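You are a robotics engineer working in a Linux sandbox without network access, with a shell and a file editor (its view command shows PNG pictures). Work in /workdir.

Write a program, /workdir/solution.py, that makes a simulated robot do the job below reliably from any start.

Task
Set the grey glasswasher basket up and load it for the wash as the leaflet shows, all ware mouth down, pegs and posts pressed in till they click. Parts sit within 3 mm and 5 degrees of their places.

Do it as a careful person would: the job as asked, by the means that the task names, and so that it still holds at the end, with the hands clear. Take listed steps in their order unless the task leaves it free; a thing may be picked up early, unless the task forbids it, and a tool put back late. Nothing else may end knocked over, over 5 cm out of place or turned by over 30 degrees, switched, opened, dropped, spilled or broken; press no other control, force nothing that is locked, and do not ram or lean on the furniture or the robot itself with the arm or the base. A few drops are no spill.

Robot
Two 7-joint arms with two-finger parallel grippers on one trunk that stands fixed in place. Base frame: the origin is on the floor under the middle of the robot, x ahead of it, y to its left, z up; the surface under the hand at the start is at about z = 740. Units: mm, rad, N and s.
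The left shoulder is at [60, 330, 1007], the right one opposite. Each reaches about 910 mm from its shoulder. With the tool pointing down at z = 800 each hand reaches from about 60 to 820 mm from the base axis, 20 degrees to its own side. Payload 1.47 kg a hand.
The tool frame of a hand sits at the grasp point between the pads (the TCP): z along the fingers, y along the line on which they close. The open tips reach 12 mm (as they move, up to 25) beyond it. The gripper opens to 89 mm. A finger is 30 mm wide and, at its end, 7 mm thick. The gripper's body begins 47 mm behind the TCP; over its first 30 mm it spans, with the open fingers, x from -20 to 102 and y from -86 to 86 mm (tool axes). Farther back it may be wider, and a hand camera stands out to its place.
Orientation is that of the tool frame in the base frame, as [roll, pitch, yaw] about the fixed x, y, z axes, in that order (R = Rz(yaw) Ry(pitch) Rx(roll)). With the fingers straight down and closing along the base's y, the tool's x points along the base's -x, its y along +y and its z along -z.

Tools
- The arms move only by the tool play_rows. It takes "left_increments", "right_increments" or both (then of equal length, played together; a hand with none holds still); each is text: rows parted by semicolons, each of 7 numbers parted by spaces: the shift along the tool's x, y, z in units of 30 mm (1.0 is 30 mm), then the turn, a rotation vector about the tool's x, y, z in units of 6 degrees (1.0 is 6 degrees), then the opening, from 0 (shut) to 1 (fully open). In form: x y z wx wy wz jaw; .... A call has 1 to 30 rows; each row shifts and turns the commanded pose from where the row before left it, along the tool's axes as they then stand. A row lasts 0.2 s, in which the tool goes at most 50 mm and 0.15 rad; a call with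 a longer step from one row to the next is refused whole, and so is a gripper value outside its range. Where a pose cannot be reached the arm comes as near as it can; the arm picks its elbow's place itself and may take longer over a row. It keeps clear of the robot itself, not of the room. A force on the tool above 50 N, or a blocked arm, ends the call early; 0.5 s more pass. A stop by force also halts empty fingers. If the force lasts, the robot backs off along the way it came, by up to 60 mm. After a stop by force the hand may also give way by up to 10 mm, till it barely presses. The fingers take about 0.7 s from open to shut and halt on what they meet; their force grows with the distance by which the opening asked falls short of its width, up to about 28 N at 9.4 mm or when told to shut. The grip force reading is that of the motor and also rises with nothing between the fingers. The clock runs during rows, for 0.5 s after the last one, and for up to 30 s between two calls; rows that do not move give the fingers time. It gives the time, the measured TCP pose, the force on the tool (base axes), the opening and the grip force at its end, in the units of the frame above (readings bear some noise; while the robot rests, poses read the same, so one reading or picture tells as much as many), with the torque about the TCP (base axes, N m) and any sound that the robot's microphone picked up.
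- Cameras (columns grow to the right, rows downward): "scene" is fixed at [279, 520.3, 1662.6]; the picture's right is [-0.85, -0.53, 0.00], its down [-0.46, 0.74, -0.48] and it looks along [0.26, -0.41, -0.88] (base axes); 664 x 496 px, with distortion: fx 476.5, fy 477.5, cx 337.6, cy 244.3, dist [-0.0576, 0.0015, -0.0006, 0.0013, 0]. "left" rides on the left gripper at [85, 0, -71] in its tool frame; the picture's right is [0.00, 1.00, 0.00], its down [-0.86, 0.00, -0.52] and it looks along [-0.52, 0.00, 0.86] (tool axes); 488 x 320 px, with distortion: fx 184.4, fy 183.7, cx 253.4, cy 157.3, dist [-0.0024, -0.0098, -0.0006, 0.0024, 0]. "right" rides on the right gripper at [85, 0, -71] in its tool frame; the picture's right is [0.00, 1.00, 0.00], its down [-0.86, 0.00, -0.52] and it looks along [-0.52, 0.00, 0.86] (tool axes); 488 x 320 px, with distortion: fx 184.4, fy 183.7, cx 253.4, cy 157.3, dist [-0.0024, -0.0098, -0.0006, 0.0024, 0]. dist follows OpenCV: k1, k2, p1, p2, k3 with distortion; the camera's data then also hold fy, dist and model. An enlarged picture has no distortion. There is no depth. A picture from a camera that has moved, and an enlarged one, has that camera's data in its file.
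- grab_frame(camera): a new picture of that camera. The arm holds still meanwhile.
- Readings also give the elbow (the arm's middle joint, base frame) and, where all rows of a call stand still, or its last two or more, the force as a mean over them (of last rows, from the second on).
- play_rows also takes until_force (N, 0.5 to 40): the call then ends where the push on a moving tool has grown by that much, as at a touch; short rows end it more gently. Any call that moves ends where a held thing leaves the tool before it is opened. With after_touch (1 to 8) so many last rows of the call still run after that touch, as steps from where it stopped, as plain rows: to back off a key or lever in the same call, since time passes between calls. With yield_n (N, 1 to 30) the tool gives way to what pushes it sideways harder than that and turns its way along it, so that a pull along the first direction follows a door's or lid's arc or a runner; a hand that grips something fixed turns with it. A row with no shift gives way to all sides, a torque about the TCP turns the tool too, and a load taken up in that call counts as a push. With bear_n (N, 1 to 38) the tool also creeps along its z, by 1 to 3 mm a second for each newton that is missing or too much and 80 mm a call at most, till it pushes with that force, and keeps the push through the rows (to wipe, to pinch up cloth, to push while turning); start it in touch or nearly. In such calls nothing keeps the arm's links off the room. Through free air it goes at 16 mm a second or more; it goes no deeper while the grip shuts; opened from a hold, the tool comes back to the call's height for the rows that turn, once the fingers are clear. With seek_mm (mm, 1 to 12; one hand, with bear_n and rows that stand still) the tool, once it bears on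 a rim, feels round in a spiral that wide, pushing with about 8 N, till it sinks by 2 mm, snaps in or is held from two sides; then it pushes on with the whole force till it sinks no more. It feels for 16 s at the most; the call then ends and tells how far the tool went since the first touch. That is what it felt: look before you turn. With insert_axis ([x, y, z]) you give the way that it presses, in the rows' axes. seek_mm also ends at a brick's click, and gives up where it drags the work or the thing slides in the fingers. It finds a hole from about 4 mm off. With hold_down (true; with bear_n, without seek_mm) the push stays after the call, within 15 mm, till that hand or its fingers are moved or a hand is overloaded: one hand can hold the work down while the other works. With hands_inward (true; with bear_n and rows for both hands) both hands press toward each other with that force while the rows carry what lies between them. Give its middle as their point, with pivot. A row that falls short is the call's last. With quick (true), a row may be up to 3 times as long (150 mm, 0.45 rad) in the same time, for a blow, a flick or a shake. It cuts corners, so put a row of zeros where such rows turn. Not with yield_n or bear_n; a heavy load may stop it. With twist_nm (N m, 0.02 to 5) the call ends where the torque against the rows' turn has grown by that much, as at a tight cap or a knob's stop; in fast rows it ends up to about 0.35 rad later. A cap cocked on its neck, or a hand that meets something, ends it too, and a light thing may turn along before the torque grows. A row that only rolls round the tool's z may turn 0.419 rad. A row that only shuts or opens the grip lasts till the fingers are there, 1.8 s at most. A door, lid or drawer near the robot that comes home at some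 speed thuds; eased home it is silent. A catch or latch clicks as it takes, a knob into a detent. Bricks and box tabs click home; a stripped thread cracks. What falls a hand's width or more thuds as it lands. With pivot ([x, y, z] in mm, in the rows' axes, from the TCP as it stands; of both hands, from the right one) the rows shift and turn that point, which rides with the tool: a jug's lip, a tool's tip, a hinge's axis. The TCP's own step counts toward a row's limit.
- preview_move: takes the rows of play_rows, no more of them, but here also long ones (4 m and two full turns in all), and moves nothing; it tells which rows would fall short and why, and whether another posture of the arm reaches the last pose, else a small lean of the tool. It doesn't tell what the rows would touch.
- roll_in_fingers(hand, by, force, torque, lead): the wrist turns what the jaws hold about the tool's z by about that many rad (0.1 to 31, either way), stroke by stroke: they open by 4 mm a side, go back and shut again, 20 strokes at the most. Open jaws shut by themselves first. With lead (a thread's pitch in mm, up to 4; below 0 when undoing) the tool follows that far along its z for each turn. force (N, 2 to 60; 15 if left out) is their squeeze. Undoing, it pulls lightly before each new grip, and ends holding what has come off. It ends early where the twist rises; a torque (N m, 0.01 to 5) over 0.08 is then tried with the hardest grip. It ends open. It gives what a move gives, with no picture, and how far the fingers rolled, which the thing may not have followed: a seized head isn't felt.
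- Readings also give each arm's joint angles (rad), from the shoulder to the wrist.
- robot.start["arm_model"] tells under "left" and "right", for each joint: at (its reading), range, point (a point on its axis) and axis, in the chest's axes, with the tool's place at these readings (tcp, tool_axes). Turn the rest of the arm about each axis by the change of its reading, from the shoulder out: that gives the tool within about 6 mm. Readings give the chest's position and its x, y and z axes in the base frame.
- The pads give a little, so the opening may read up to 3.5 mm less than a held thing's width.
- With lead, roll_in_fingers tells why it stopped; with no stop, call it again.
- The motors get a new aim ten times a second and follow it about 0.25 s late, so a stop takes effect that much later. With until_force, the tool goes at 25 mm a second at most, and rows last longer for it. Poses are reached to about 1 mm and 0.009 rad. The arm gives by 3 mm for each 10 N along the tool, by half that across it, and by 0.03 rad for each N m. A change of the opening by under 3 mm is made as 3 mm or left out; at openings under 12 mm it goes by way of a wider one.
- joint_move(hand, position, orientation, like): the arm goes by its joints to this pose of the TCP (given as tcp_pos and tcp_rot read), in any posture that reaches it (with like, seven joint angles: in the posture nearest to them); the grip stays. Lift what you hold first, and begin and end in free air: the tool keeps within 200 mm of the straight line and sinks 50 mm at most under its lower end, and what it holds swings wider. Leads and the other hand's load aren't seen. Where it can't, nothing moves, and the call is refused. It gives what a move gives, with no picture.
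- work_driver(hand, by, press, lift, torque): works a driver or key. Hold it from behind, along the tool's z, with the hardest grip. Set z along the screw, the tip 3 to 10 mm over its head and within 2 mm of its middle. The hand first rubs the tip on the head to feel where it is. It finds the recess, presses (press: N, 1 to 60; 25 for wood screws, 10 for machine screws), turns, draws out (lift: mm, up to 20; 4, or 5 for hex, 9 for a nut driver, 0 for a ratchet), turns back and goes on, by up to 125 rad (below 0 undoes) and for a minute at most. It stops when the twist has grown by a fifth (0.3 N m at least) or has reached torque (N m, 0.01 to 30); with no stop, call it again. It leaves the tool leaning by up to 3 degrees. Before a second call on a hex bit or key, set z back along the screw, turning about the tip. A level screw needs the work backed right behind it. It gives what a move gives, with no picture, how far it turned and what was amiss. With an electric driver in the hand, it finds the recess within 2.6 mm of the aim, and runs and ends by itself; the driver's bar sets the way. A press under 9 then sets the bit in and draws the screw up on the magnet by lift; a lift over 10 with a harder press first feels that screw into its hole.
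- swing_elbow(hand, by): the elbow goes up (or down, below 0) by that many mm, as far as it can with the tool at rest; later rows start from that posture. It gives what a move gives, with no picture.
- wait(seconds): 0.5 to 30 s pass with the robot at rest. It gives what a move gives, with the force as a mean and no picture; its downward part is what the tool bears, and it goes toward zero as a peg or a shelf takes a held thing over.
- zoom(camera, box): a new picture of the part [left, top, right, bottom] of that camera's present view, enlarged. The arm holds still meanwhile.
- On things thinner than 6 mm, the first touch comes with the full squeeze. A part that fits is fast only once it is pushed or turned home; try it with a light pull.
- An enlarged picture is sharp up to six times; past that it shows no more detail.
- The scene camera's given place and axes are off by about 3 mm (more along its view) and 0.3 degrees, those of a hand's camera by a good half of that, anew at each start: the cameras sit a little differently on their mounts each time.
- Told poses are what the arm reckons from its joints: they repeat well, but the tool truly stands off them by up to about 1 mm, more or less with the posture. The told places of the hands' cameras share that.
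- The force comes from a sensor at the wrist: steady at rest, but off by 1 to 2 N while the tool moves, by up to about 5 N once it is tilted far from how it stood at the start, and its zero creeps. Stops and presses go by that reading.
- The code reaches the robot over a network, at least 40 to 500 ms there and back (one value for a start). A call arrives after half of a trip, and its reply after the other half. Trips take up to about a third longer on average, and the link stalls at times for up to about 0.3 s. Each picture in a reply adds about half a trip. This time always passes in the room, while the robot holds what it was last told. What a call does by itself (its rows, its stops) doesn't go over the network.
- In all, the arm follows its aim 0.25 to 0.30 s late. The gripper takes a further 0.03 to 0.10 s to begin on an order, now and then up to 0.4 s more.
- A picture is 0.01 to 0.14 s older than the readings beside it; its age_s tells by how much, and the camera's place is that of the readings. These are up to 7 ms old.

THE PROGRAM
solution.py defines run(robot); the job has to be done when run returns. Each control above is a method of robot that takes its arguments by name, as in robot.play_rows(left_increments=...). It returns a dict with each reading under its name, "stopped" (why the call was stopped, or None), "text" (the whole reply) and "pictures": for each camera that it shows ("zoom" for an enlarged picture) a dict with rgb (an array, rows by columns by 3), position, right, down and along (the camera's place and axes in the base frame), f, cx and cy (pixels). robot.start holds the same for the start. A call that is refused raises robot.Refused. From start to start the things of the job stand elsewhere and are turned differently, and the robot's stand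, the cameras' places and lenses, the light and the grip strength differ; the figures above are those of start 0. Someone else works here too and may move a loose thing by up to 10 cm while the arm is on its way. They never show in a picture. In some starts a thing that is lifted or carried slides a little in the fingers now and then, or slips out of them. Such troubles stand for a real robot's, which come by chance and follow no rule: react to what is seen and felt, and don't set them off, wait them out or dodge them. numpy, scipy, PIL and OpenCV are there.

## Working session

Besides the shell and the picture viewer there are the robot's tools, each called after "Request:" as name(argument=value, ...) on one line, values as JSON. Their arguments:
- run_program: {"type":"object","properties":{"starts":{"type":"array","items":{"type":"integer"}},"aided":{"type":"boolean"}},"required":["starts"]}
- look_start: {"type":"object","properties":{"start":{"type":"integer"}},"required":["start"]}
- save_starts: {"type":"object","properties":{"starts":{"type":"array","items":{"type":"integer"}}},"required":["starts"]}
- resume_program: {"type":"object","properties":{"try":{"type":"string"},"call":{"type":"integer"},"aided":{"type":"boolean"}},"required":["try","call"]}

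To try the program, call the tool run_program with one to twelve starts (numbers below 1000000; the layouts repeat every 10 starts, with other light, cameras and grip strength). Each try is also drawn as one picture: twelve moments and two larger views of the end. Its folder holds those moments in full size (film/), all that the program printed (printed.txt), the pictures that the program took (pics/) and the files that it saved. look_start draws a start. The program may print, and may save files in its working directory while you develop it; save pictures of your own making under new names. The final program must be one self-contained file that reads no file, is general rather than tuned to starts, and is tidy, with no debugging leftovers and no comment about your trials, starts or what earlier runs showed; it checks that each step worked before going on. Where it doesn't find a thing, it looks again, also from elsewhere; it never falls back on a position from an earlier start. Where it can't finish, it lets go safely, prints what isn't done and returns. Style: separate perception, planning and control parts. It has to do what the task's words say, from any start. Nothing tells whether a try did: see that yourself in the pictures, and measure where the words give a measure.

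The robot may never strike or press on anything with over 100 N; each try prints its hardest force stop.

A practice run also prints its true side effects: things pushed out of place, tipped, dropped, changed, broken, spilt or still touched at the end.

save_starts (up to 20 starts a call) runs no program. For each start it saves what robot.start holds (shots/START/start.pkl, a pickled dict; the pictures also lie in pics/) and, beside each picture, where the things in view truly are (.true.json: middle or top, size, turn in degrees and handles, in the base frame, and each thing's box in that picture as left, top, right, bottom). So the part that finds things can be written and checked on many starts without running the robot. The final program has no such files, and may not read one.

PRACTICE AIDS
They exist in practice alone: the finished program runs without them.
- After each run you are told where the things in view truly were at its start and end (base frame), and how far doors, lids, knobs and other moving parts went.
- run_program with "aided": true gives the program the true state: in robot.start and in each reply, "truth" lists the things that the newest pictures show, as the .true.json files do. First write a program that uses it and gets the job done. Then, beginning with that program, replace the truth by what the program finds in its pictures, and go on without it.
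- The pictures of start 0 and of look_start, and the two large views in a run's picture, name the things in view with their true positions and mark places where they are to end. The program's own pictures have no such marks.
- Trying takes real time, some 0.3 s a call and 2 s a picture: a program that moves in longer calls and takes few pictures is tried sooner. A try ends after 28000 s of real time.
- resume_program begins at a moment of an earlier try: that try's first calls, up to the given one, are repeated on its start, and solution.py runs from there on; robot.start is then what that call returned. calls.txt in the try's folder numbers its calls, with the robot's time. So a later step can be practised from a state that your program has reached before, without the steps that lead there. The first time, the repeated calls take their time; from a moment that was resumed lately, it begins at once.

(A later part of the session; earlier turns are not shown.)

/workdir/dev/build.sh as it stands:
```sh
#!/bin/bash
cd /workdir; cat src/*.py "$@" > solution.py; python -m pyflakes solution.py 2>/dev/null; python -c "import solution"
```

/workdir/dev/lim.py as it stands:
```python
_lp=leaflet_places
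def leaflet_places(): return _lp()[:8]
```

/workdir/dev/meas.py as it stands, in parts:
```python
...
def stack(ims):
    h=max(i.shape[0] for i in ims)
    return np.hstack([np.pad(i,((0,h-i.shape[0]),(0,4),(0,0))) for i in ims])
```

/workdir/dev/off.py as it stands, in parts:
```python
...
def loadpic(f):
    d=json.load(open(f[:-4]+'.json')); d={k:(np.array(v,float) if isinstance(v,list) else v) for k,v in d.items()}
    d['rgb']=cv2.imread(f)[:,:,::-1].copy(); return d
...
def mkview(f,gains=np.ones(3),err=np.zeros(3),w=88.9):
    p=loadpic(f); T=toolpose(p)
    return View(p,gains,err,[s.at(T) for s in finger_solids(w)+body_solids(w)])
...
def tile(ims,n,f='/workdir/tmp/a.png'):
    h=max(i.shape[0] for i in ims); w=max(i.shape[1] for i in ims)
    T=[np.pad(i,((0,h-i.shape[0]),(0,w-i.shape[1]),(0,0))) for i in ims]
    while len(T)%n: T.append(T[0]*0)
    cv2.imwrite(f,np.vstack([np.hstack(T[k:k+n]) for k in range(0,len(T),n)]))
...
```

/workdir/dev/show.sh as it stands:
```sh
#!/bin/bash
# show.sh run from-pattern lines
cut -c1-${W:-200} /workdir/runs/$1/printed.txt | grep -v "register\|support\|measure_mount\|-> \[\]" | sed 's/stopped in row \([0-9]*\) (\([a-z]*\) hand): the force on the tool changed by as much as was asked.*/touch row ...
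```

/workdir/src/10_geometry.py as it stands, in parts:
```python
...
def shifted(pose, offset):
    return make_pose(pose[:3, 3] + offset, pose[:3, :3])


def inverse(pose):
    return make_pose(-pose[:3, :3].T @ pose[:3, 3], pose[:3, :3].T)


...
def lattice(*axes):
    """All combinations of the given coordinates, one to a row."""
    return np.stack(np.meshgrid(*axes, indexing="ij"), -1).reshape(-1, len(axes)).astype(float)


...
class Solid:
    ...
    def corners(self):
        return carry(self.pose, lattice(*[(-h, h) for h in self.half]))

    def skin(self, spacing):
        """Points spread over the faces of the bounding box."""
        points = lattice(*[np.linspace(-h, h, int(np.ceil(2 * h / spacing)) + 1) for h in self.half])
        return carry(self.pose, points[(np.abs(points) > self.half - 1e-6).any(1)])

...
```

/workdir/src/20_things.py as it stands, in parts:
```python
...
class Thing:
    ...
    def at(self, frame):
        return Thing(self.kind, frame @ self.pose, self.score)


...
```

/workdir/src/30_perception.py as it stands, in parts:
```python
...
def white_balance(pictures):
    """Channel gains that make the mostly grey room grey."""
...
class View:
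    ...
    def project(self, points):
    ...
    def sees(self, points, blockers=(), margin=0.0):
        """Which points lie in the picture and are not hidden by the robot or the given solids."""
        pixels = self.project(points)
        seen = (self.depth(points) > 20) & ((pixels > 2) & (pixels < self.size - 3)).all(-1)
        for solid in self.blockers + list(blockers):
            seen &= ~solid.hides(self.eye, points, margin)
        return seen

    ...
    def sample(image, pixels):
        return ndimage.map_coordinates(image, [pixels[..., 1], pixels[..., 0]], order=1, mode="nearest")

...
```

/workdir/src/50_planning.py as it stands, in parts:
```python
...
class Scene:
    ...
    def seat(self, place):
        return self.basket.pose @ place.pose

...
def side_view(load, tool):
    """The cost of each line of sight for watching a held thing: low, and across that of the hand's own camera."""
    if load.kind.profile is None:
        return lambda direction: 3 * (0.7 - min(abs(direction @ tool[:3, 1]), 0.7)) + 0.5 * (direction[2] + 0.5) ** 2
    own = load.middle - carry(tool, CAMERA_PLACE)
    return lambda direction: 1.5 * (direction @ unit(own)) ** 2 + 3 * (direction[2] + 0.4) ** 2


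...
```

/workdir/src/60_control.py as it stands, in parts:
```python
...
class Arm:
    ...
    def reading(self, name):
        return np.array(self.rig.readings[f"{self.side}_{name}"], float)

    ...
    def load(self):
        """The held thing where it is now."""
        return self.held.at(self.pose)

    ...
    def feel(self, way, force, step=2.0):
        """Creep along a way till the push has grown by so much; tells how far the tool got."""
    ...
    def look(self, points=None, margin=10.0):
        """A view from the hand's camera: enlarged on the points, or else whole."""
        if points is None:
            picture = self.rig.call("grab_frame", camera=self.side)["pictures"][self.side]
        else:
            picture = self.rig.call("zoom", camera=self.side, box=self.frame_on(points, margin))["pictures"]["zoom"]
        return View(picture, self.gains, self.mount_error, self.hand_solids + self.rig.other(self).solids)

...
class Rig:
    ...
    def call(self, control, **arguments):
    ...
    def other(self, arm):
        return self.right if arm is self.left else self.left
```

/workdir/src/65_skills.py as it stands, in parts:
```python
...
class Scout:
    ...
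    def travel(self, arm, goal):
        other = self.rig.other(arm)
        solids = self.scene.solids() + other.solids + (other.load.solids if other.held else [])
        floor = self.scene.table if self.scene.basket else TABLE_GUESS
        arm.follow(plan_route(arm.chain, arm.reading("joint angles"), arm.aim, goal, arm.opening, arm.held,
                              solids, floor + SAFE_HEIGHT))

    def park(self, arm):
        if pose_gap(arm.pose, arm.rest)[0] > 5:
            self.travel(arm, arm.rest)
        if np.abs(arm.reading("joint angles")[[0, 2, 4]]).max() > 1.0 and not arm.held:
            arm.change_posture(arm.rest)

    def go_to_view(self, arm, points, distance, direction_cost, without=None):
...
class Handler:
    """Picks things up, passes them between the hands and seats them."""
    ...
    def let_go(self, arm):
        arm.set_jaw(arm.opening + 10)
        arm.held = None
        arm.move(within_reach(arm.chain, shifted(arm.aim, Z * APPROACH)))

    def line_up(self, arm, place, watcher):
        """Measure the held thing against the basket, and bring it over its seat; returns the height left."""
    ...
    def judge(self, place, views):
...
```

View /workdir/runs/013_start5/film.png

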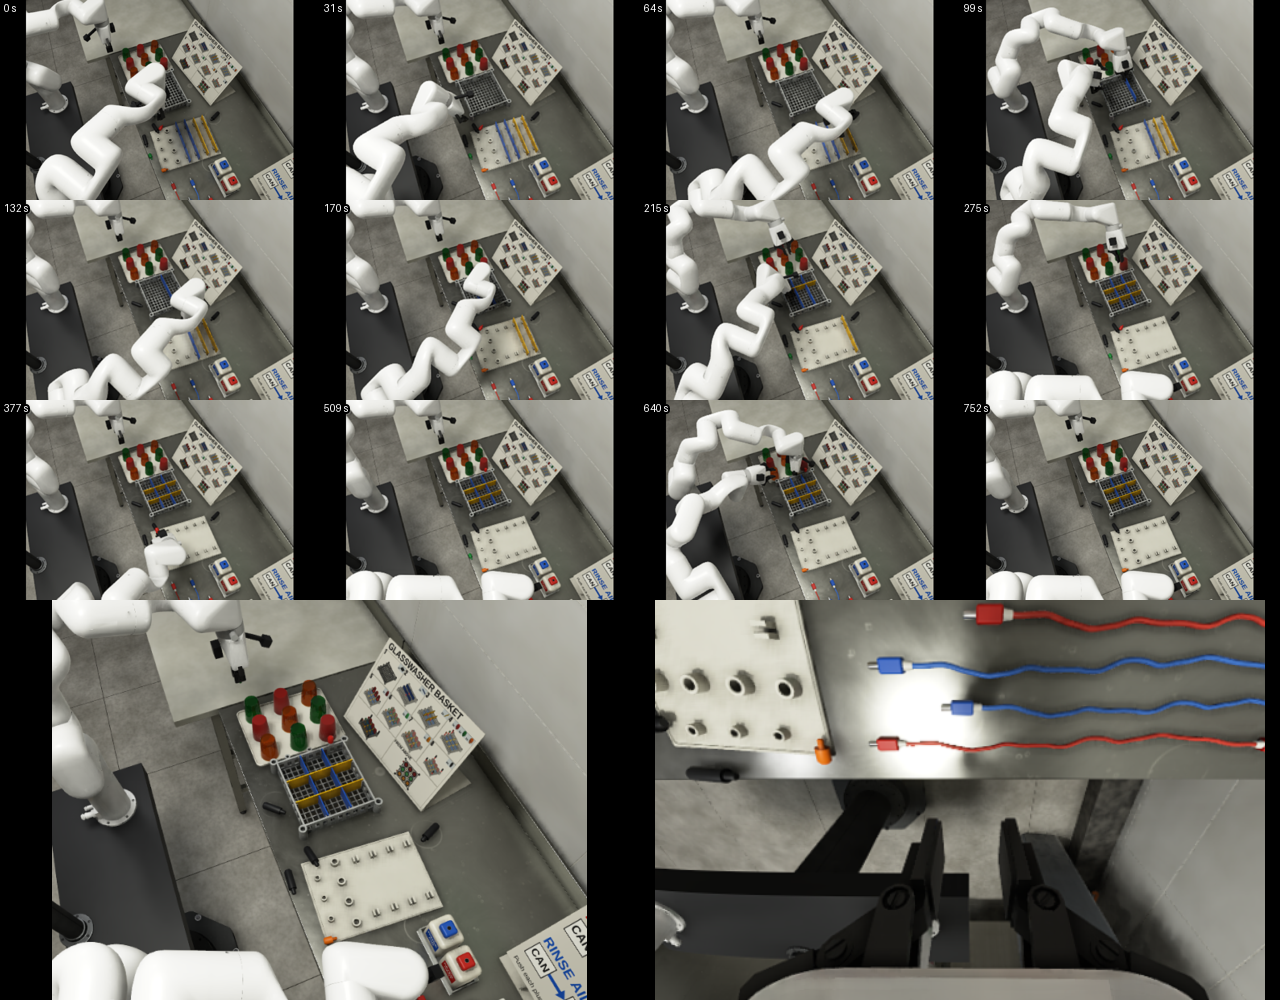

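```bash
cd /workdir && sed -n 185,198p runs/013_start5/calls.txt; cat > dev/x1.py <<'EOF'
RESUME=('013_start5',187)
def _seat(self,arm,place,tool):
    scene, watcher = self.scene, self.rig.other(arm)
    self.scout.park(watcher)
    self.scout.travel(arm, shifted(tool, Z * (place.entry + 20)))
    points = np.vstack([solid.skin(25) for solid in arm.load.solids])
    self.scout.go_to_view(watcher, points, 200, side_view(arm.load, arm.pose))
    height = self.line_up(arm, place, watcher)
    def rep(tag,r=None):
        print(tag,'load rel seat',(arm.load.pose-scene.seat(place))[:3,3],arm.load.axis,'F',arm.reading('force'),'T',arm.reading('torque'),'w',arm.opening,'t',self.rig.readings['time'])
        if r: print('   ',' | '.join(l for l in r['text'].split('\n') if not l.startswith(('left_','right_','time','chest'))))
    rep('over')
    arm.feel(-Z*(height+3),5); rep('touch')
    row='0 0 0 0 0 0 0'
    ax=(arm.aim[:3,:3].T@-Z).round(4).tolist()
    r=self.rig.call('play_rows',left_increments=';'.join([row]*5),bear_n=36,seek_mm=3,insert_axis=ax); rep('seek',r)
    print(r['text'])
    arm.aim=arm.pose
    points = np.vstack([solid.corners() for solid in arm.load.solids])
    views=[l.look(points,22) for l in (arm,watcher)]
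    place.thing = arm.load.at(inverse(scene.basket.pose)); self.judge(place,views)
    r=self.rig.call('play_rows',left_increments=';'.join([row]*15),bear_n=38,insert_axis=ax); rep('bear',r)
    arm.aim=arm.pose
    views=[l.look(points,22) for l in (arm,watcher)]
    self.judge(place,views)
    self.let_go(arm)
    views=[l.look(points,22) for l in (arm,watcher)]
    self.judge(place,views)
    raise SystemError('done')
Handler.seat=_seat
EOF
dev/build.sh dev/lim.py dev/x1.py dev/dbg.py
```

```text
185 392.9 s zoom
186 396.8 s play_rows
187 399.7 s joint_move
188 404.2 s play_rows
189 409.9 s play_rows
190 410.1 s zoom
191 410.3 s zoom
192 411.5 s play_rows
193 412.4 s play_rows
194 412.5 s zoom
195 412.7 s zoom
196 415.4 s play_rows
197 420.5 s play_rows
198 422.4 s play_rows
```

Request:
resume_program(try="013_start5", call=187)

```text
start 5: the program ran to its end; ended at 707 s after 114 calls; force stops 0; side effects: gr mark1 is still touched; picture: runs/014_start5/film.png
truly, at the start (base frame, mm): 
truly, at the end (base frame, mm): long divider middle [696.0, 150.0, 771.0], turned -91.0 degrees; cross divider middle [661.0, 188.0, 771.0], turned 179.0 degrees; long divider middle [626.0, 152.0, 771.0], turned -91.0 degrees; cross divider middle [661.0, 114.0, 771.0], turned 179.0 degrees; amber water glass middle [646.0, 419.0, 781.0], turned 90.0 degrees; amber water glass middle [547.0, 339.0, 781.0], turned 90.0 degrees; amber water glass middle [744.0, 498.0, 781.0], turned 90.0 degrees; green water glass middle [548.0, 499.0, 784.0], turned 90.0 degrees; green water glass middle [645.0, 339.0, 784.0], turned 90.0 degrees; green water glass middle [744.0, 418.0, 784.0], turned 90.0 degrees; red coffee beaker middle [548.0, 419.0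, 782.0], turned 90.0 degrees; red coffee beaker middle [646.0, 499.0, 782.0], turned 90.0 degrees; red coffee beaker middle [743.0, 338.0, 782.0], turned 90.0 degrees; stacking post middle [494.0, 142.0, 751.0], turned -45.0 degrees; stacking post middle [873.0, -98.0, 751.0], turned -157.0 degrees; stacking post middle [460.0, -86.0, 751.0], turned 175.0 degrees
03 #264]   register r36 -> False  
[  603 #264]   register r37 -> False  
green peg: the basket is not where it was
[  603 #264]  plan_place r38 green peg -> [0.00 <T [657.2 275.5 819.5] z[-0.01 -0.01 -1.  ] x[ 1.    0.09 -0.01]>]  
[  603 #264]  > seat left green peg <T [657.2 275.5 819.5] z[-0.01 -0.01 -1.  ] x[ 1.    0.09 -0.01]>
[  616 #269]   register r39 -> False  
[  616 #269]   register r40 -> False  
green peg: the basket is not where it was
[  616 #269]  plan_place r41 green peg -> [0.00 <T [657.2 275.5 819.5] z[-0.01 -0.01 -1.  ] x[ 1.    0.09 -0.01]>]  
[  616 #269]  > seat left green peg <T [657.2 275.5 819.5] z[-0.01 -0.01 -1.  ] x[ 1.    0.09 -0.01]>
[  630 #274]   register r42 -> False  
[  630 #274]   register r43 -> False  
green peg: the basket is not where it was
[  630 #274]  plan_place r44 green peg -> [0.00 <T [657.2 275.5 819.5] z[-0.01 -0.01 -1.  ] x[ 1.    0.09 -0.01]>]  
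[  630 #274]  > seat left green peg <T [657.2 275.5 819.5] z[-0.01 -0.01 -1.  ] x[ 1.    0.09 -0.01]>
[  643 #279]   register r45 -> False  
[  643 #279]   register r46 -> False  
green peg: the basket is not where it was
[  643 #279]  plan_place r47 green peg -> [0.00 <T [657.2 275.5 819.5] z[-0.01 -0.01 -1.  ] x[ 1.    0.09 -0.01]>]  
[  643 #279]  > seat left green peg <T [657.2 275.5 819.5] z[-0.01 -0.01 -1.  ] x[ 1.    0.09 -0.01]>
[  656 #284]   register r48 -> False  
[  656 #284]   register r49 -> False  
green peg: the basket is not where it was
[  656 #284]  plan_place r50 green peg -> [0.00 <T [657.2 275.5 819.5] z[-0.01 -0.01 -1.  ] x[ 1.    0.09 -0.01]>]  
[  656 #284]  > seat left green peg <T [657.2 275.5 819.5] z[-0.01 -0.01 -1.  ] x[ 1.    0.09 -0.01]>
[  670 #289]   register r51 -> False  
[  670 #289]   register r52 -> False  
green peg: the basket is not where it was
[  670 #289]  plan_place r53 green peg -> [0.00 <T [657.2 275.5 819.5] z[-0.01 -0.01 -1.  ] x[ 1.    0.09 -0.01]>]  
[  670 #289]  > seat left green peg <T [657.2 275.5 819.5] z[-0.01 -0.01 -1.  ] x[ 1.    0.09 -0.01]>
[  683 #294]   register r54 -> False  
[  683 #294]   register r55 -> False  
green peg: the basket is not where it was
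[  683 #294]  plan_place r56 green peg -> [0.00 <T [657.2 275.5 819.5] z[-0.01 -0.01 -1.  ] x[ 1.    0.09 -0.01]>]  
[  683 #294]  > seat left green peg <T [657.2 275.5 819.5] z[-0.01 -0.01 -1.  ] x[ 1.    0.09 -0.01]>
[  697 #299]   register r57 -> False  
[  697 #299]   register r58 -> False  
green peg: the basket is not where it was
real 480 s
```

```bash
cd /workdir && cut -c1-250 runs/014_start5/printed.txt | head -40; tail -5 runs/014_start5/calls.txt; head -3 runs/014_start5/calls.txt
```

```text
[  401 #188]  plan_place r0 red peg -> [0.00 <T [725.2 275.1 820.1] z[ 0.01 -0.02 -1.  ] x[ 1.   -0.1   0.01]>]  
[  401 #188]  > seat left red peg <T [725.2 275.1 820.1] z[ 0.01 -0.02 -1.  ] x[ 1.   -0.1   0.01]>
[  411 #192]   register r1 -> True  
[  411 #192]   register r2 -> True  
[  411 #192]   find_in_hand r3 [v1 v2] -> <red peg [725.9 274.7 821.3] ax[-0.01  0.03  1.  ] yaw164.6 s1.00>  
[  414 #197]   register r4 -> True  
[  414 #197]   register r5 -> True  
[  414 #197]   find_in_hand r6 [v3 v4] -> <red peg [725.6 273.3 809.7] ax[0.01 0.   1.  ] yaw164.5 s0.97>  
[  417 #202]   register r7 -> True  
[  417 #202]   register r8 -> True  
[  417 #202]   find_in_hand r9 [v5 v6] -> <red peg [725.4 274.  810.6] ax[-0.01 -0.    1.  ] yaw164.3 s0.99>  
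over load rel seat [-0.19 -0.31 20.76] [-0.01 -0.    1.  ] F [-0.7 -0.5 -0.8] T [ 0.07 -0.1   0.  ] w 17.5 t 417.4
[  420 #203]     ~ play_rows stopped in row 9 (left hand): the force on the tool changed by as much as was asked; the commanded pose now lies on the row's line, as far along as the tool got
[  420 #203]   feel  left [ -0.    -0.   -23.76] 5 -> 14.00 of 23.8 f5 F=[ 0.2 -0.5 -2.2] q=[-0.    0.84  0.15  1.22 -0.14  1.1   0.06] (5s)
touch load rel seat [ 0.11 -0.41  6.76] [-0.01 -0.    1.  ] F [ 0.2 -0.5 -2.2] T [ 0.07 -0.11  0.01] w 17.5 t 420.5
[  427 #204]     ~ play_rows the left tool went since the first touch: [1.2, 0.7, -11.4] | heard: snap | stopped in row 5 (left hand): it sank and bears again, or is held from two sides; the commanded pose is now the measured one
seek load rel seat [ 0.83 -0.1  -5.66] [0.01 0.01 1.  ] F [-1.9 -0.6  1.9] T [ 0.09 -0.03 -0.01] w 17.5 t 426.9
    left joints allow a turn about the tool's z of: [3.316, -3.316] | the left tool went since the first touch: [1.2, 0.7, -11.4] | heard: snap | stopped in row 5 (left hand): it sank and bears again, or is held from two sides; the commanded pose is 
time: 426.9
left_tcp_pos: [726.6, 273.2, 815.3]
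left_tcp_rot: [-3.136, 0.016, -0.101]
left_force: [-1.9, -0.6, 1.9]
left_mean force: [-2.69, -0.17, 13.04]
left_torque: [0.09, -0.03, -0.01]
left_gripper_width: 17.5
left_gripper_force: 28.4
left_joint angles: [-0.005, 0.878, 0.148, 1.187, -0.133, 1.103, 0.049]
left_elbow: [319.0, 324.0, 1154.2]
right_tcp_pos: [585.1, 260.5, 887.6]
right_tcp_rot: [2.117, 0.426, 2.023]
right_force: [-0.4, -0.6, 0.1]
right_mean force: [-0.44, -0.47, 0.18]
right_torque: [0.03, -0.07, 0.02]
right_gripper_width: 29.7
right_gripper_force: 0.0
right_joint angles: [0.759, 0.901, 0.321, 1.29, -1.716, 0.789, -0.147]
right_elbow: [238.0, -139.0, 1150.0]
left joints allow a turn about the tool's z of: [3.316, -3.316]
the left tool went since the first touch: [1.2, 0.7, -11.4]
chest position: [0.0, 0.1, 1007.0]
297 696.9 s play_rows
298 697.0 s zoom
299 697.2 s zoom
300 703.2 s play_rows
301 706.7 s play_rows
1 3.4 s joint_move
2 7.6 s joint_move
3 11.0 s play_rows
```

```bash
cd /workdir && cut -c1-250 runs/014_start5/printed.txt | sed -n 41,75p; tail -8 runs/014_start5/printed.txt | cut -c1-300
```

```text
chest axes: [[1.0, 0.0, 0.0], [0.0, 1.0, 0.0], [0.0, 0.0, 1.0]]
heard: snap
stopped in row 5 (left hand): it sank and bears again, or is held from two sides; the commanded pose is now the measured one
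[  427 #206]   register r10 -> True  
[  427 #206]   register r11 -> True  
[  427 #206]   fit r12 [v7 v8] -> <red peg [725.8 274.4 790.2] ax[-0.04  0.01  1.  ] yaw163.9 s0.97>  
[  427 #206]   judge  red peg [v7 v8] -> None <red peg [ 70.3 123.7   0.4] ax[-0.04  0.01  1.  ] yaw164.0 s0.97> ERR [0.25 0.15 0.38] 
bear load rel seat [ 7.41 -0.78 -5.96] [-0.01  0.02  1.  ] F [-14.1   1.5  38.4] T [-0.05  0.43 -0.12] w 17.5 t 431.1
    left joints allow a turn about the tool's z of: [3.316, -3.316]
[  431 #209]   register r13 -> False  
[  431 #209]   register r14 -> True  
[  431 #209]   fit r15 [v9 v10] -> <red peg [729.1 273.2 788.2] ax[-0.03 -0.01  1.  ] yaw163.8 s0.86>  
[  431 #209]   judge  red peg [v9 v10] -> None <red peg [ 73.5 122.5  -1.7] ax[-0.03 -0.01  1.  ] yaw163.9 s0.86> ERR [ 3.53 -1.1  -1.69] 
red peg: the left hand did not get there
[  435 #211]  > pick green peg
[  435 #211]   > inspect <green peg [648.4 338.9 744. ] ax[ 0.26 -0.02  0.96] yaw-2.1 s0.41>
[  449 #216]    find_round r16 red peg [v11 v12] 3 -> []  
[  449 #216]    find_round r17 green peg [v11 v12] 3 -> []  (4s)
[  449 #216]    find_round r18 orange peg [v11 v12] 3 -> [<orange peg [645.3 404.6 763.9] ax[ 0.55 -0.81  0.2 ] yaw32.0 s0.46>]  
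[  449 #216]    find_round r19 post [v11 v12] 3 -> [<post [686.1 288.  786.6] ax[-0.79 -0.61 -0.09] yaw-50.3 s0.55> <post [582.9 267.2 792.1] ax[0.95 0.31 0.06] yaw-72.1 s0.47> <post [576.4 250.3 756.2] ax[0.53 0.81 0.25] yaw-31.0 s0.44>]  (4s)
[  449 #216]   > survey green peg 0
[  486 #232]    fit r20 [v13 v14 v15 v16 v17 v18] -> <holder [ 639.7 -172.2  746.7] ax[ 0. -0.  1.] yaw-4.3 s0.52>  
[  486 #232]    find_round r21 green peg [v13 v14 v15 v16 v17 v18] [-409.2  370.8] 6 -> [<green peg [ 456.4 -181.1  747.3] ax[-0.09  1.    0.02] yaw4.8 s0.95> <green peg [652.1 348.3 744.1] ax[-0.13  0.82  0.56] yaw7.6 s0.43> <green peg [636.5 324.  
[  486 #232]    find_round r22 orange peg [v13 v14 v15 v16 v17 v18] [-409.2  370.8] 6 -> [<orange peg [ 503.7 -269.4  760.4] ax[-0.99  0.14  0.01] yaw83.3 s1.00> <orange peg [531.2 341.4 755. ] ax[ 0.21 -0.26  0.94] yaw1.3 s0.56>]  (26s)
[  486 #232]   > inspect <green peg [ 456.4 -181.1  747.3] ax[-0.09  1.    0.02] yaw4.8 s0.95>
[  526 #237]    find_round r23 red peg [v19 v20] [-225.18 -115.18] 3 -> []  
[  526 #237]    find_round r24 green peg [v19 v20] [-225.18 -115.18] 3 -> [<green peg [ 455.7 -181.1  750.6] ax[-0.06  1.   -0.03] yaw3.3 s0.98>]  (2s)
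[  526 #237]    find_round r25 orange peg [v19 v20] [-225.18 -115.18] 3 -> []  
[  526 #237]    find_round r26 post [v19 v20] [-225.18 -115.18] 3 -> [<post [ 381.  -106.2  748.1] ax[ 0.86 -0.41  0.29] yaw55.3 s0.49> <post [463.5 -94.8 786.8] ax[-0.31 -0.82 -0.48] yaw-17.7 s0.40>]  (4s)
[  526 #237]   plan_pick r27 green peg -> [1.99 <G p[ -3.3 -18.6 -18. ] z[0.17 0.98 0.  ] w7.7/20.7 c0.15>]  (11s)
[  526 #237]   plan_pick r28 green peg -> [6.77 <G p[ -3.3 -18.8  -0.5] z[0.17 0.98 0.  ] w18.0/31.0 c0.15>]  (7s)
[  557 #240]   fit r29 [v19 v20 v21] -> <green peg [ 455.7 -181.   749.4] ax[-0.07  1.   -0.02] yaw3.9 s0.98>  
[  557 #240]   support r30 [v21] -> 0.96  
[  564 #244]   feel  right [  1.25  -0.5  -29.97] 4 -> 29.52 of 30.0 f4 F=[-0.2 -0.7  0.2] q=[-0.39  0.27  0.68  2.46 -0.43  0.47 -0.99] (3s)
[  565 #245]   grip  right -> None w=8.0 F=[-0.2 -0.6  0.2] 
[  683 #294]   register r55 -> False  
green peg: the basket is not where it was
[  683 #294]  plan_place r56 green peg -> [0.00 <T [657.2 275.5 819.5] z[-0.01 -0.01 -1.  ] x[ 1.    0.09 -0.01]>]  
[  683 #294]  > seat left green peg <T [657.2 275.5 819.5] z[-0.01 -0.01 -1.  ] x[ 1.    0.09 -0.01]>
[  697 #299]   register r57 -> False  
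[  697 #299]   register r58 -> False  
green peg: the basket is not where it was
real 480 s
```

```bash
cd /workdir && W=210 dev/show.sh 013_start9 "judge.*right cross" 200 | grep -v "find_round\|fit r\|feel" | head -48; grep -n -B3 -A3 "did not get there" runs/013_start*/printed.txt | grep -v "meet the other" | cut -c1-260 | head -30
```

```text
[ 369 #196] judge right cross divider [v71 v72] -> None <cross divider [ 1.5 -37.4 4.8] ax[ 0.01 -0.01 1. ] yaw-179.9 s0.83> ERR [ 1.45 -0.44 0.77] 
[ 369 #196] > pick red peg
[ 369 #196] > survey red peg 0
[ 377 #198] change_posture right -> None (4s)
[ 404 #212] change_posture right -> None (3s)
[ 408 #214] > inspect <red peg [ 722.1 -123.8 747.9] ax[ 0.62 -0.79 0. ] yaw38.2 s0.99>
[ 451 #219] plan_pick r105 red peg -> [7.15 <G p[-7.4 20.3 15.5] z[ 0.34 -0.94 0. ] w18.0/31.0 c0.50>] (26s)
[ 451 #219] plan_pick r106 red peg -> [inf None] (2s)
[ 497 #226] ~ play_rows touch row 16
red peg: the fingers met something on their way in
[ 499 #227] > pick red peg
[ 499 #227] > inspect <red peg [ 721.1 -123.6 748.1] ax[ 0.63 -0.78 0.04] yaw38.3 s0.99>
[ 512 #232] plan_pick r113 red peg -> [2.54 <G p[ -9.4 16.3 -18. ] z[ 0.5 -0.87 0. ] w7.7/20.7 c0.30>] (12s)
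[ 512 #232] plan_pick r114 red peg -> [inf None] (3s)
[ 544 #238] grip right -> None w=8.0 F=[-0.2 0. -0.2] (2s)
[ 546 #239] plan_place r117 red peg -> [inf None] 
[ 546 #239] plan_handover r118 red peg -> [<T [ 520. -120. 889.9] z[0. 0.77 0.64] x[-0.87 0.32 -0.38]> <G p[ 0. -0. 30.1] z[-0. 0. -1.] w18.0/30.0 c0.00>] (2s)
[ 546 #239] > hand_over right red peg <T [ 520. -120. 889.9] z[0. 0.77 0.64] x[-0.87 0.32 -0.38]> <G p[ 0. -0. 30.1] z[-0. 0. -1.] w18.0/30.0 c0.00>
[ 563 #245] find_in_hand r119 [v85 v86] -> <red peg [ 519.2 -120.3 890.4] ax[-0.04 0.73 0.68] yaw159.9 s0.98> 
[ 572 #250] grip left -> None w=18.0 F=[ 0.3 -0.3 -0.7] (2s)
[ 574 #254] find_in_hand r120 [v87 v88] -> <red peg [ 518.6 -120.8 890.2] ax[-0.02 0.73 0.69] yaw159.3 s0.92> 
[ 579 #255] plan_place r121 red peg -> [0.00 <T [624.3 124.8 820.7] z[ 0.01 -0.02 -1. ] x[ 0.97 -0.26 0.01]>] 
[ 579 #255] > seat left red peg <T [624.3 124.8 820.7] z[ 0.01 -0.02 -1. ] x[ 0.97 -0.26 0.01]>
[ 588 #259] find_in_hand r124 [v89 v90] -> <red peg [623.9 125.9 822.9] ax[0.02 0.03 1. ] yaw105.2 s0.93> 
[ 592 #264] find_in_hand r127 [v91 v92] -> <red peg [623.2 124.3 809.9] ax[0. 0. 1.] yaw105.3 s0.90> 
[ 594 #265] ~ play_rows touch row 9
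red peg: the red peg did not go in
[ 596 #266] plan_place r128 red peg -> [0.01 <T [622.7 122.8 819.7] z[ 0.02 0.02 -1. ] x[1. 0. 0.02]>] 
[ 596 #266] > seat left red peg <T [622.7 122.8 819.7] z[ 0.02 0.02 -1. ] x[1. 0. 0.02]>
[ 598 #267] ~ play_rows right hand out of reach, approached as far as the arm can: row 8 (row 8: the arm would meet the other arm; short by 25.0 mm and 0.052 rad)
red peg: the right hand did not get there
[ 598 #267] plan_place r129 red peg -> [0.01 <T [622.7 122.8 819.7] z[ 0.02 0.02 -1. ] x[1. 0. 0.02]>] 
[ 598 #267] > seat left red peg <T [622.7 122.8 819.7] z[ 0.02 0.02 -1. ] x[1. 0. 0.02]>
[ 599 #268] ~ play_rows right hand out of reach, approached as far as the arm can: row 1 (row 1: the arm would meet the other arm; short by 13.0 mm and 0.035 rad)
red peg: the right hand did not get there
[ 599 #268] plan_place r130 red peg -> [0.01 <T [622.7 122.8 819.7] z[ 0.02 0.02 -1. ] x[1. 0. 0.02]>] 
[ 599 #268] > seat left red peg <T [622.7 122.8 819.7] z[ 0.02 0.02 -1. ] x[1. 0. 0.02]>
[ 600 #269] ~ play_rows right hand out of reach, approached as far as the arm can: row 1 (row 1: the arm would meet the other arm; short by 13.0 mm and 0.035 rad)
red peg: the right hand did not get there
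[ 600 #269] plan_place r131 red peg -> [0.01 <T [622.7 122.8 819.7] z[ 0.02 0.02 -1. ] x[1. 0. 0.02]>] 
[ 600 #269] > seat left red peg <T [622.7 122.8 819.7] z[ 0.02 0.02 -1. ] x[1. 0. 0.02]>
[ 601 #270] ~ play_rows right hand out of reach, approached as far as the arm can: row 1 (row 1: the arm would meet the other arm; short by 13.0 mm and 0.035 rad)
red peg: the right hand did not get there
[ 601 #270] plan_place r132 red peg -> [0.01 <T [622.7 122.8 819.7] z[ 0.02 0.02 -1. ] x[1. 0. 0.02]>] 
[ 601 #270] > seat left red peg <T [622.7 122.8 819.7] z[ 0.02 0.02 -1. ] x[1. 0. 0.02]>
[ 602 #271] ~ play_rows right hand out of reach, approached as far as the arm can: row 1 (row 1: the arm would meet the other arm; short by 13.0 mm and 0.035 rad)
red peg: the right hand did not get there
[ 602 #271] plan_place r133 red peg -> [0.01 <T [622.7 122.8 819.7] z[ 0.02 0.02 -1. ] x[1. 0. 0.02]>] 
runs/013_start9/printed.txt-28-[   89 #43]  plan_place r19 far long divider -> [0.14 <T [589.3   0.5 798.7] z[ 0.01 -0.   -1.  ] x[ 0.  1. -0.]>]  
runs/013_start9/printed.txt-29-[   89 #43]  > seat right far long divider <T [589.3   0.5 798.7] z[ 0.01 -0.   -1.  ] x[ 0.  1. -0.]>
runs/013_start9/printed.txt-30-[   90 #44]     ~ play_rows stopped in row 4 (right hand): the held thing left the tool; the commanded pose is now the measured one
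runs/013_start9/printed.txt:31:far long divider: the right hand did not get there
runs/013_start9/printed.txt-32-[   90 #44]  > pick far long divider
runs/013_start9/printed.txt-33-[   90 #44]   > inspect <long divider [ 561.6 -291.6  792.7] ax[-0.  0.  1.] yaw97.4 s0.89>
runs/013_start9/printed.txt-34-[   96 #48]    fit r20 [v20 v21] -> <long divider [ 560.8 -292.   793.8] ax[0.01 0.   1.  ] yaw97.4 s0.98>  
--
runs/013_start9/printed.txt-196-[  596 #266]  plan_place r128 red peg -> [0.01 <T [622.7 122.8 819.7] z[ 0.02  0.02 -1.  ] x[1.   0.   0.02]>]  
runs/013_start9/printed.txt-197-[  596 #266]  > seat left red peg <T [622.7 122.8 819.7] z[ 0.02  0.02 -1.  ] x[1.   0.   0.02]>
runs/013_start9/printed.txt:199:red peg: the right hand did not get there
runs/013_start9/printed.txt-200-[  598 #267]  plan_place r129 red peg -> [0.01 <T [622.7 122.8 819.7] z[ 0.02  0.02 -1.  ] x[1.   0.   0.02]>]  
runs/013_start9/printed.txt-201-[  598 #267]  > seat left red peg <T [622.7 122.8 819.7] z[ 0.02  0.02 -1.  ] x[1.   0.   0.02]>
runs/013_start9/printed.txt:203:red peg: the right hand did not get there
runs/013_start9/printed.txt-204-[  599 #268]  plan_place r130 red peg -> [0.01 <T [622.7 122.8 819.7] z[ 0.02  0.02 -1.  ] x[1.   0.   0.02]>]  
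runs/013_start9/printed.txt-205-[  599 #268]  > seat left red peg <T [622.7 122.8 819.7] z[ 0.02  0.02 -1.  ] x[1.   0.   0.02]>
runs/013_start9/printed.txt:207:red peg: the right hand did not get there
runs/013_start9/printed.txt-208-[  600 #269]  plan_place r131 red peg -> [0.01 <T [622.7 122.8 819.7] z[ 0.02  0.02 -1.  ] x[1.   0.   0.02]>]  
runs/013_start9/printed.txt-209-[  600 #269]  > seat left red peg <T [622.7 122.8 819.7] z[ 0.02  0.02 -1.  ] x[1.   0.   0.02]>
runs/013_start9/printed.txt:211:red peg: the right hand did not get there
runs/013_start9/printed.txt-212-[  601 #270]  plan_place r132 red peg -> [0.01 <T [622.7 122.8 819.7] z[ 0.02  0.02 -1.  ] x[1.   0.   0.02]>]  
runs/013_start9/printed.txt-213-[  601 #270]  > seat left red peg <T [622.7 122.8 819.7] z[ 0.02  0.02 -1.  ] x[1.   0.   0.02]>
runs/013_start9/printed.txt:215:red peg: the right hand did not get there
runs/013_start9/printed.txt-216-[  602 #271]  plan_place r133 red peg -> [0.01 <T [622.7 122.8 819.7] z[ 0.02  0.02 -1.  ] x[1.   0.   0.02]>]  
runs/013_start9/printed.txt-217-[  602 #271]  > seat left red peg <T [622.7 122.8 819.7] z[ 0.02  0.02 -1.  ] x[1.   0.   0.02]>
runs/013_start9/printed.txt:219:red peg: the right hand did not get there
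runs/013_start9/printed.txt-221-Traceback (most recent call last):
runs/013_start9/printed.txt-222-  File "solution.py", line 2057, in run
--
runs/013_start9/printed.txt-240-                          solids, floor + SAFE_HEIGHT))
```

```bash
cd /workdir && cat tmp/t2.py; ls runs/006_start0 runs/006_start0/pics | head -40; ls shots | head -30; ls shots/3 shots/3/pics; python -c "
import json,glob
for f in sorted(glob.glob('shots/*/pics/*scene*.true.json')):
    d=json.load(open(f)); 
    d=d if isinstance(d,list) else d.get('things',d)
    print(f,len(d),[ (t['name'][:10],[round(v) for v in t.get('middle',t.get('top'))]) for t in d if 'post' in t['name'] or 'mark' in t['name']])
"
```

```text
import sys; sys.path.insert(0,'dev')
from off import *
ims=[]; out={}
for i in map(int,sys.argv[1:]):
    fr=sorted(glob.glob(f'runs/006_start{i}/pics/*_right.png'))[1:]; fl=sorted(glob.glob(f'runs/006_start{i}/pics/*_left.png'))[1:]
    gr=white_balance([loadpic(f) for f in fr]); gl=white_balance([loadpic(f) for f in fl])
    V=[mkview(f,gr) for f in fr]+[mkview(f,gl) for f in fl]
    t0=time.time()
    b=match_marks(BASKET,[V[1],V[5]],(450,750),(-200,250),[790],np.arange(-4,5,2)*DEG)
    b=fit(b,V,LEVEL,reaches=(5,4,3,2,1.5)); c=b.pose[:3,3]
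    D=[t for k in (LONG_DIVIDER,CROSS_DIVIDER) for t in find_dividers(k,V[:4],(450,850),(-550,0),b.pose[2,3]+4)]
    L=find_leaflet(V,(c[0]+130,c[0]+400),(c[1]-450,c[1]+450),740)
    d0=min(D,key=lambda t:t.pose[0,3]); yaw=(yaw_of(d0.pose))%np.pi-np.pi/2
    h=fit(Thing(HOLDER,make_pose(d0.pose[:3,3]*(1,1,0)+(0,0,748),turn(Z*yaw))),V[:4],RESTING,reaches=(4,3,2,1.5))
    h2=h#match_marks(HOLDER,V[:4],(c[0]-150,c[0]+100),(c[1]-420,c[1]-200),[748],np.arange(-12,13,2)*DEG); h2=fit(h2,V[:4],RESTING,reaches=(4,3,2,1.5))
    print(i, L and (L[0].corners()[[0,2]].round(0).tolist()))
    blk=[s for t in D+[b] for s in t.solids]
    T=[]
    inside=Solid.box((-110,110),(-116,116),(-50,0)).at(b.pose)
    for k in PEGS+[POST]:
        F=find_round(k,V[:4],(c[0]-260,c[0]+330),(c[1]-560,c[1]+110),[750,757,764,776] if k is POST else [749,757,765],LYING_OR_STANDING,blockers=blk,tries=14 if k is POST else 4,taken=[inside]+L)
        for t in F: print('  ',desc(t))
        T+=F
    W=[t for k in WARE for t in find_round(k,V[4:]+V[2:3],(c[0]-200,c[0]+150),(c[1]+130,c[1]+450),[744+k.height/2],Z[None],RESTING,tries=6)]
    print('  ',[(t.kind.colour[0],*t.pose[:3,3].round().tolist(),round(float(t.score),2)) for t in W])
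    C=find_clutter(V[:4],(c[0]-260,c[0]+330),(c[1]-680,c[1]-460),740)
    print('  clutter',len(C),[(s.pose[:2,3].round().tolist(),float(s.pose[2,3]+s.half[2])) for s in C if s.half[0]>20],round(time.time()-t0,1))
    ims+=[overlay(V[1],T+D+[h],1,0.8),overlay(V[3],T+D+[h],1,0.8)]
    pickle.dump(dict(b=b.pose,h=h.pose,L=L,C=C,T=[(t.kind.name,t.pose,t.score) for t in T+D+W]),open(f'tmp/lay{i}.pkl','wb'))
runs/006_start0:
calls.txt
film
film.png
pics
printed.txt
solution.py

runs/006_start0/pics:
000_left.json
000_left.png
000_right.json
000_right.png
000_scene.json
000_scene.png
008_right.json
008_right.png
010_right.json
010_right.png
012_right.json
012_right.png
015_right.json
015_right.png
018_left.json
018_left.png
021_left.json
021_left.png
023_zoom.json
023_zoom.png
0
1
2
3
4
5
6
7
8
9
shots/3:
pics
start.pkl

shots/3/pics:
000_left.json
000_left.png
000_left.true.json
000_right.json
000_right.png
000_right.true.json
000_scene.json
000_scene.png
000_scene.true.jsonTraceback (most recent call last):
  File "<string>", line 6, in <module>
    print(f,len(d),[ (t['name'][:10],[round(v) for v in t.get('middle',t.get('top'))]) for t in d if 'post' in t['name'] or 'mark' in t['name']])
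                                                        ~~~~~^^^^^^^^^^^^^^^^^^^^^^^
TypeError: 'NoneType' object is not iterable
```

```bash
cd /workdir && python -c "
import json,glob
for i in range(10):
    S={}
    for f in sorted(glob.glob(f'shots/{i}/pics/*.true.json')):
        d=json.load(open(f)); 
        d=d if isinstance(d,list) else d.get('things',d)
        for t in d:
            if ('post' in t['name'] or 'mark' in t['name']):
                p=t.get('middle') or t.get('top')
                if p: S[tuple(round(v) for v in p)]=t['name'][-5:]
    print(i,S)
"; grep -h -A8 "^truly" runs/014_start5/printed.txt | head; ls runs/006_start0/pics/*.png | wc -l; ls runs/009_start10/pics | head -30 | tr '\n' ' '
```

```text
0 {}
1 {}
2 {}
3 {}
4 {}
5 {}
6 {}
7 {}
8 {}
9 {}
10
000_left.json 000_left.png 000_right.json 000_right.png 000_scene.json 000_scene.png 005_right.json 005_right.png 008_zoom.json 008_zoom.png 009_zoom.json 009_zoom.png 012_zoom.json 012_zoom.png 015_zoom.json 015_zoom.png 017_zoom.json 017_zoom.png 018_zoom.json 018_zoom.png 021_zoom.json 021_zoom.png 024_zoom.json 024_zoom.png 028_zoom.json 028_zoom.png 034_left.json 034_left.png 037_zoom.json 037_zoom.png 
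```

```bash
cd /workdir && python - <<'EOF'
import sys; sys.path.insert(0,'dev')
from off import *
ims=[]
for i in range(10):
    f=sorted(glob.glob(f'runs/006_start{i}/pics/*_right.png'))[1:]
    p=loadpic(f[0]); 
    gr=white_balance([loadpic(x) for x in f]); V=[mkview(x,gr) for x in f]
    xs,ys=np.arange(900,280,-1.6),np.arange(330,-560,-1.6)
    best=np.full((len(xs),len(ys)),-1e9); out=np.zeros((len(xs),len(ys),3))
    fl=sorted(glob.glob(f'runs/006_start{i}/pics/*_left.png'))[1:]
    V+=[mkview(x,white_balance([loadpic(y) for y in fl])) for x in fl]
    for v in V:
        P=lattice(xs,ys,[752]).reshape(len(xs),len(ys),3)
        s=np.where(v.sees(P),-np.linalg.norm(P-v.eye,axis=-1),-1e9)
        im=np.stack([v.sample(v.rgb[...,c],v.project(P)) for c in (2,1,0)],-1)
        out[s>best]=im[s>best]; best=np.maximum(best,s)
    im=(255*(np.clip(out,0,255)/255)**0.7).astype(np.uint8).copy()
    cv2.putText(im,str(i),(5,25),0,0.9,(0,255,255),2)
    ims.append(im)
tile(ims[:9],3); print(ims[0].shape)
EOF
```

```text
(388, 557, 3)
```

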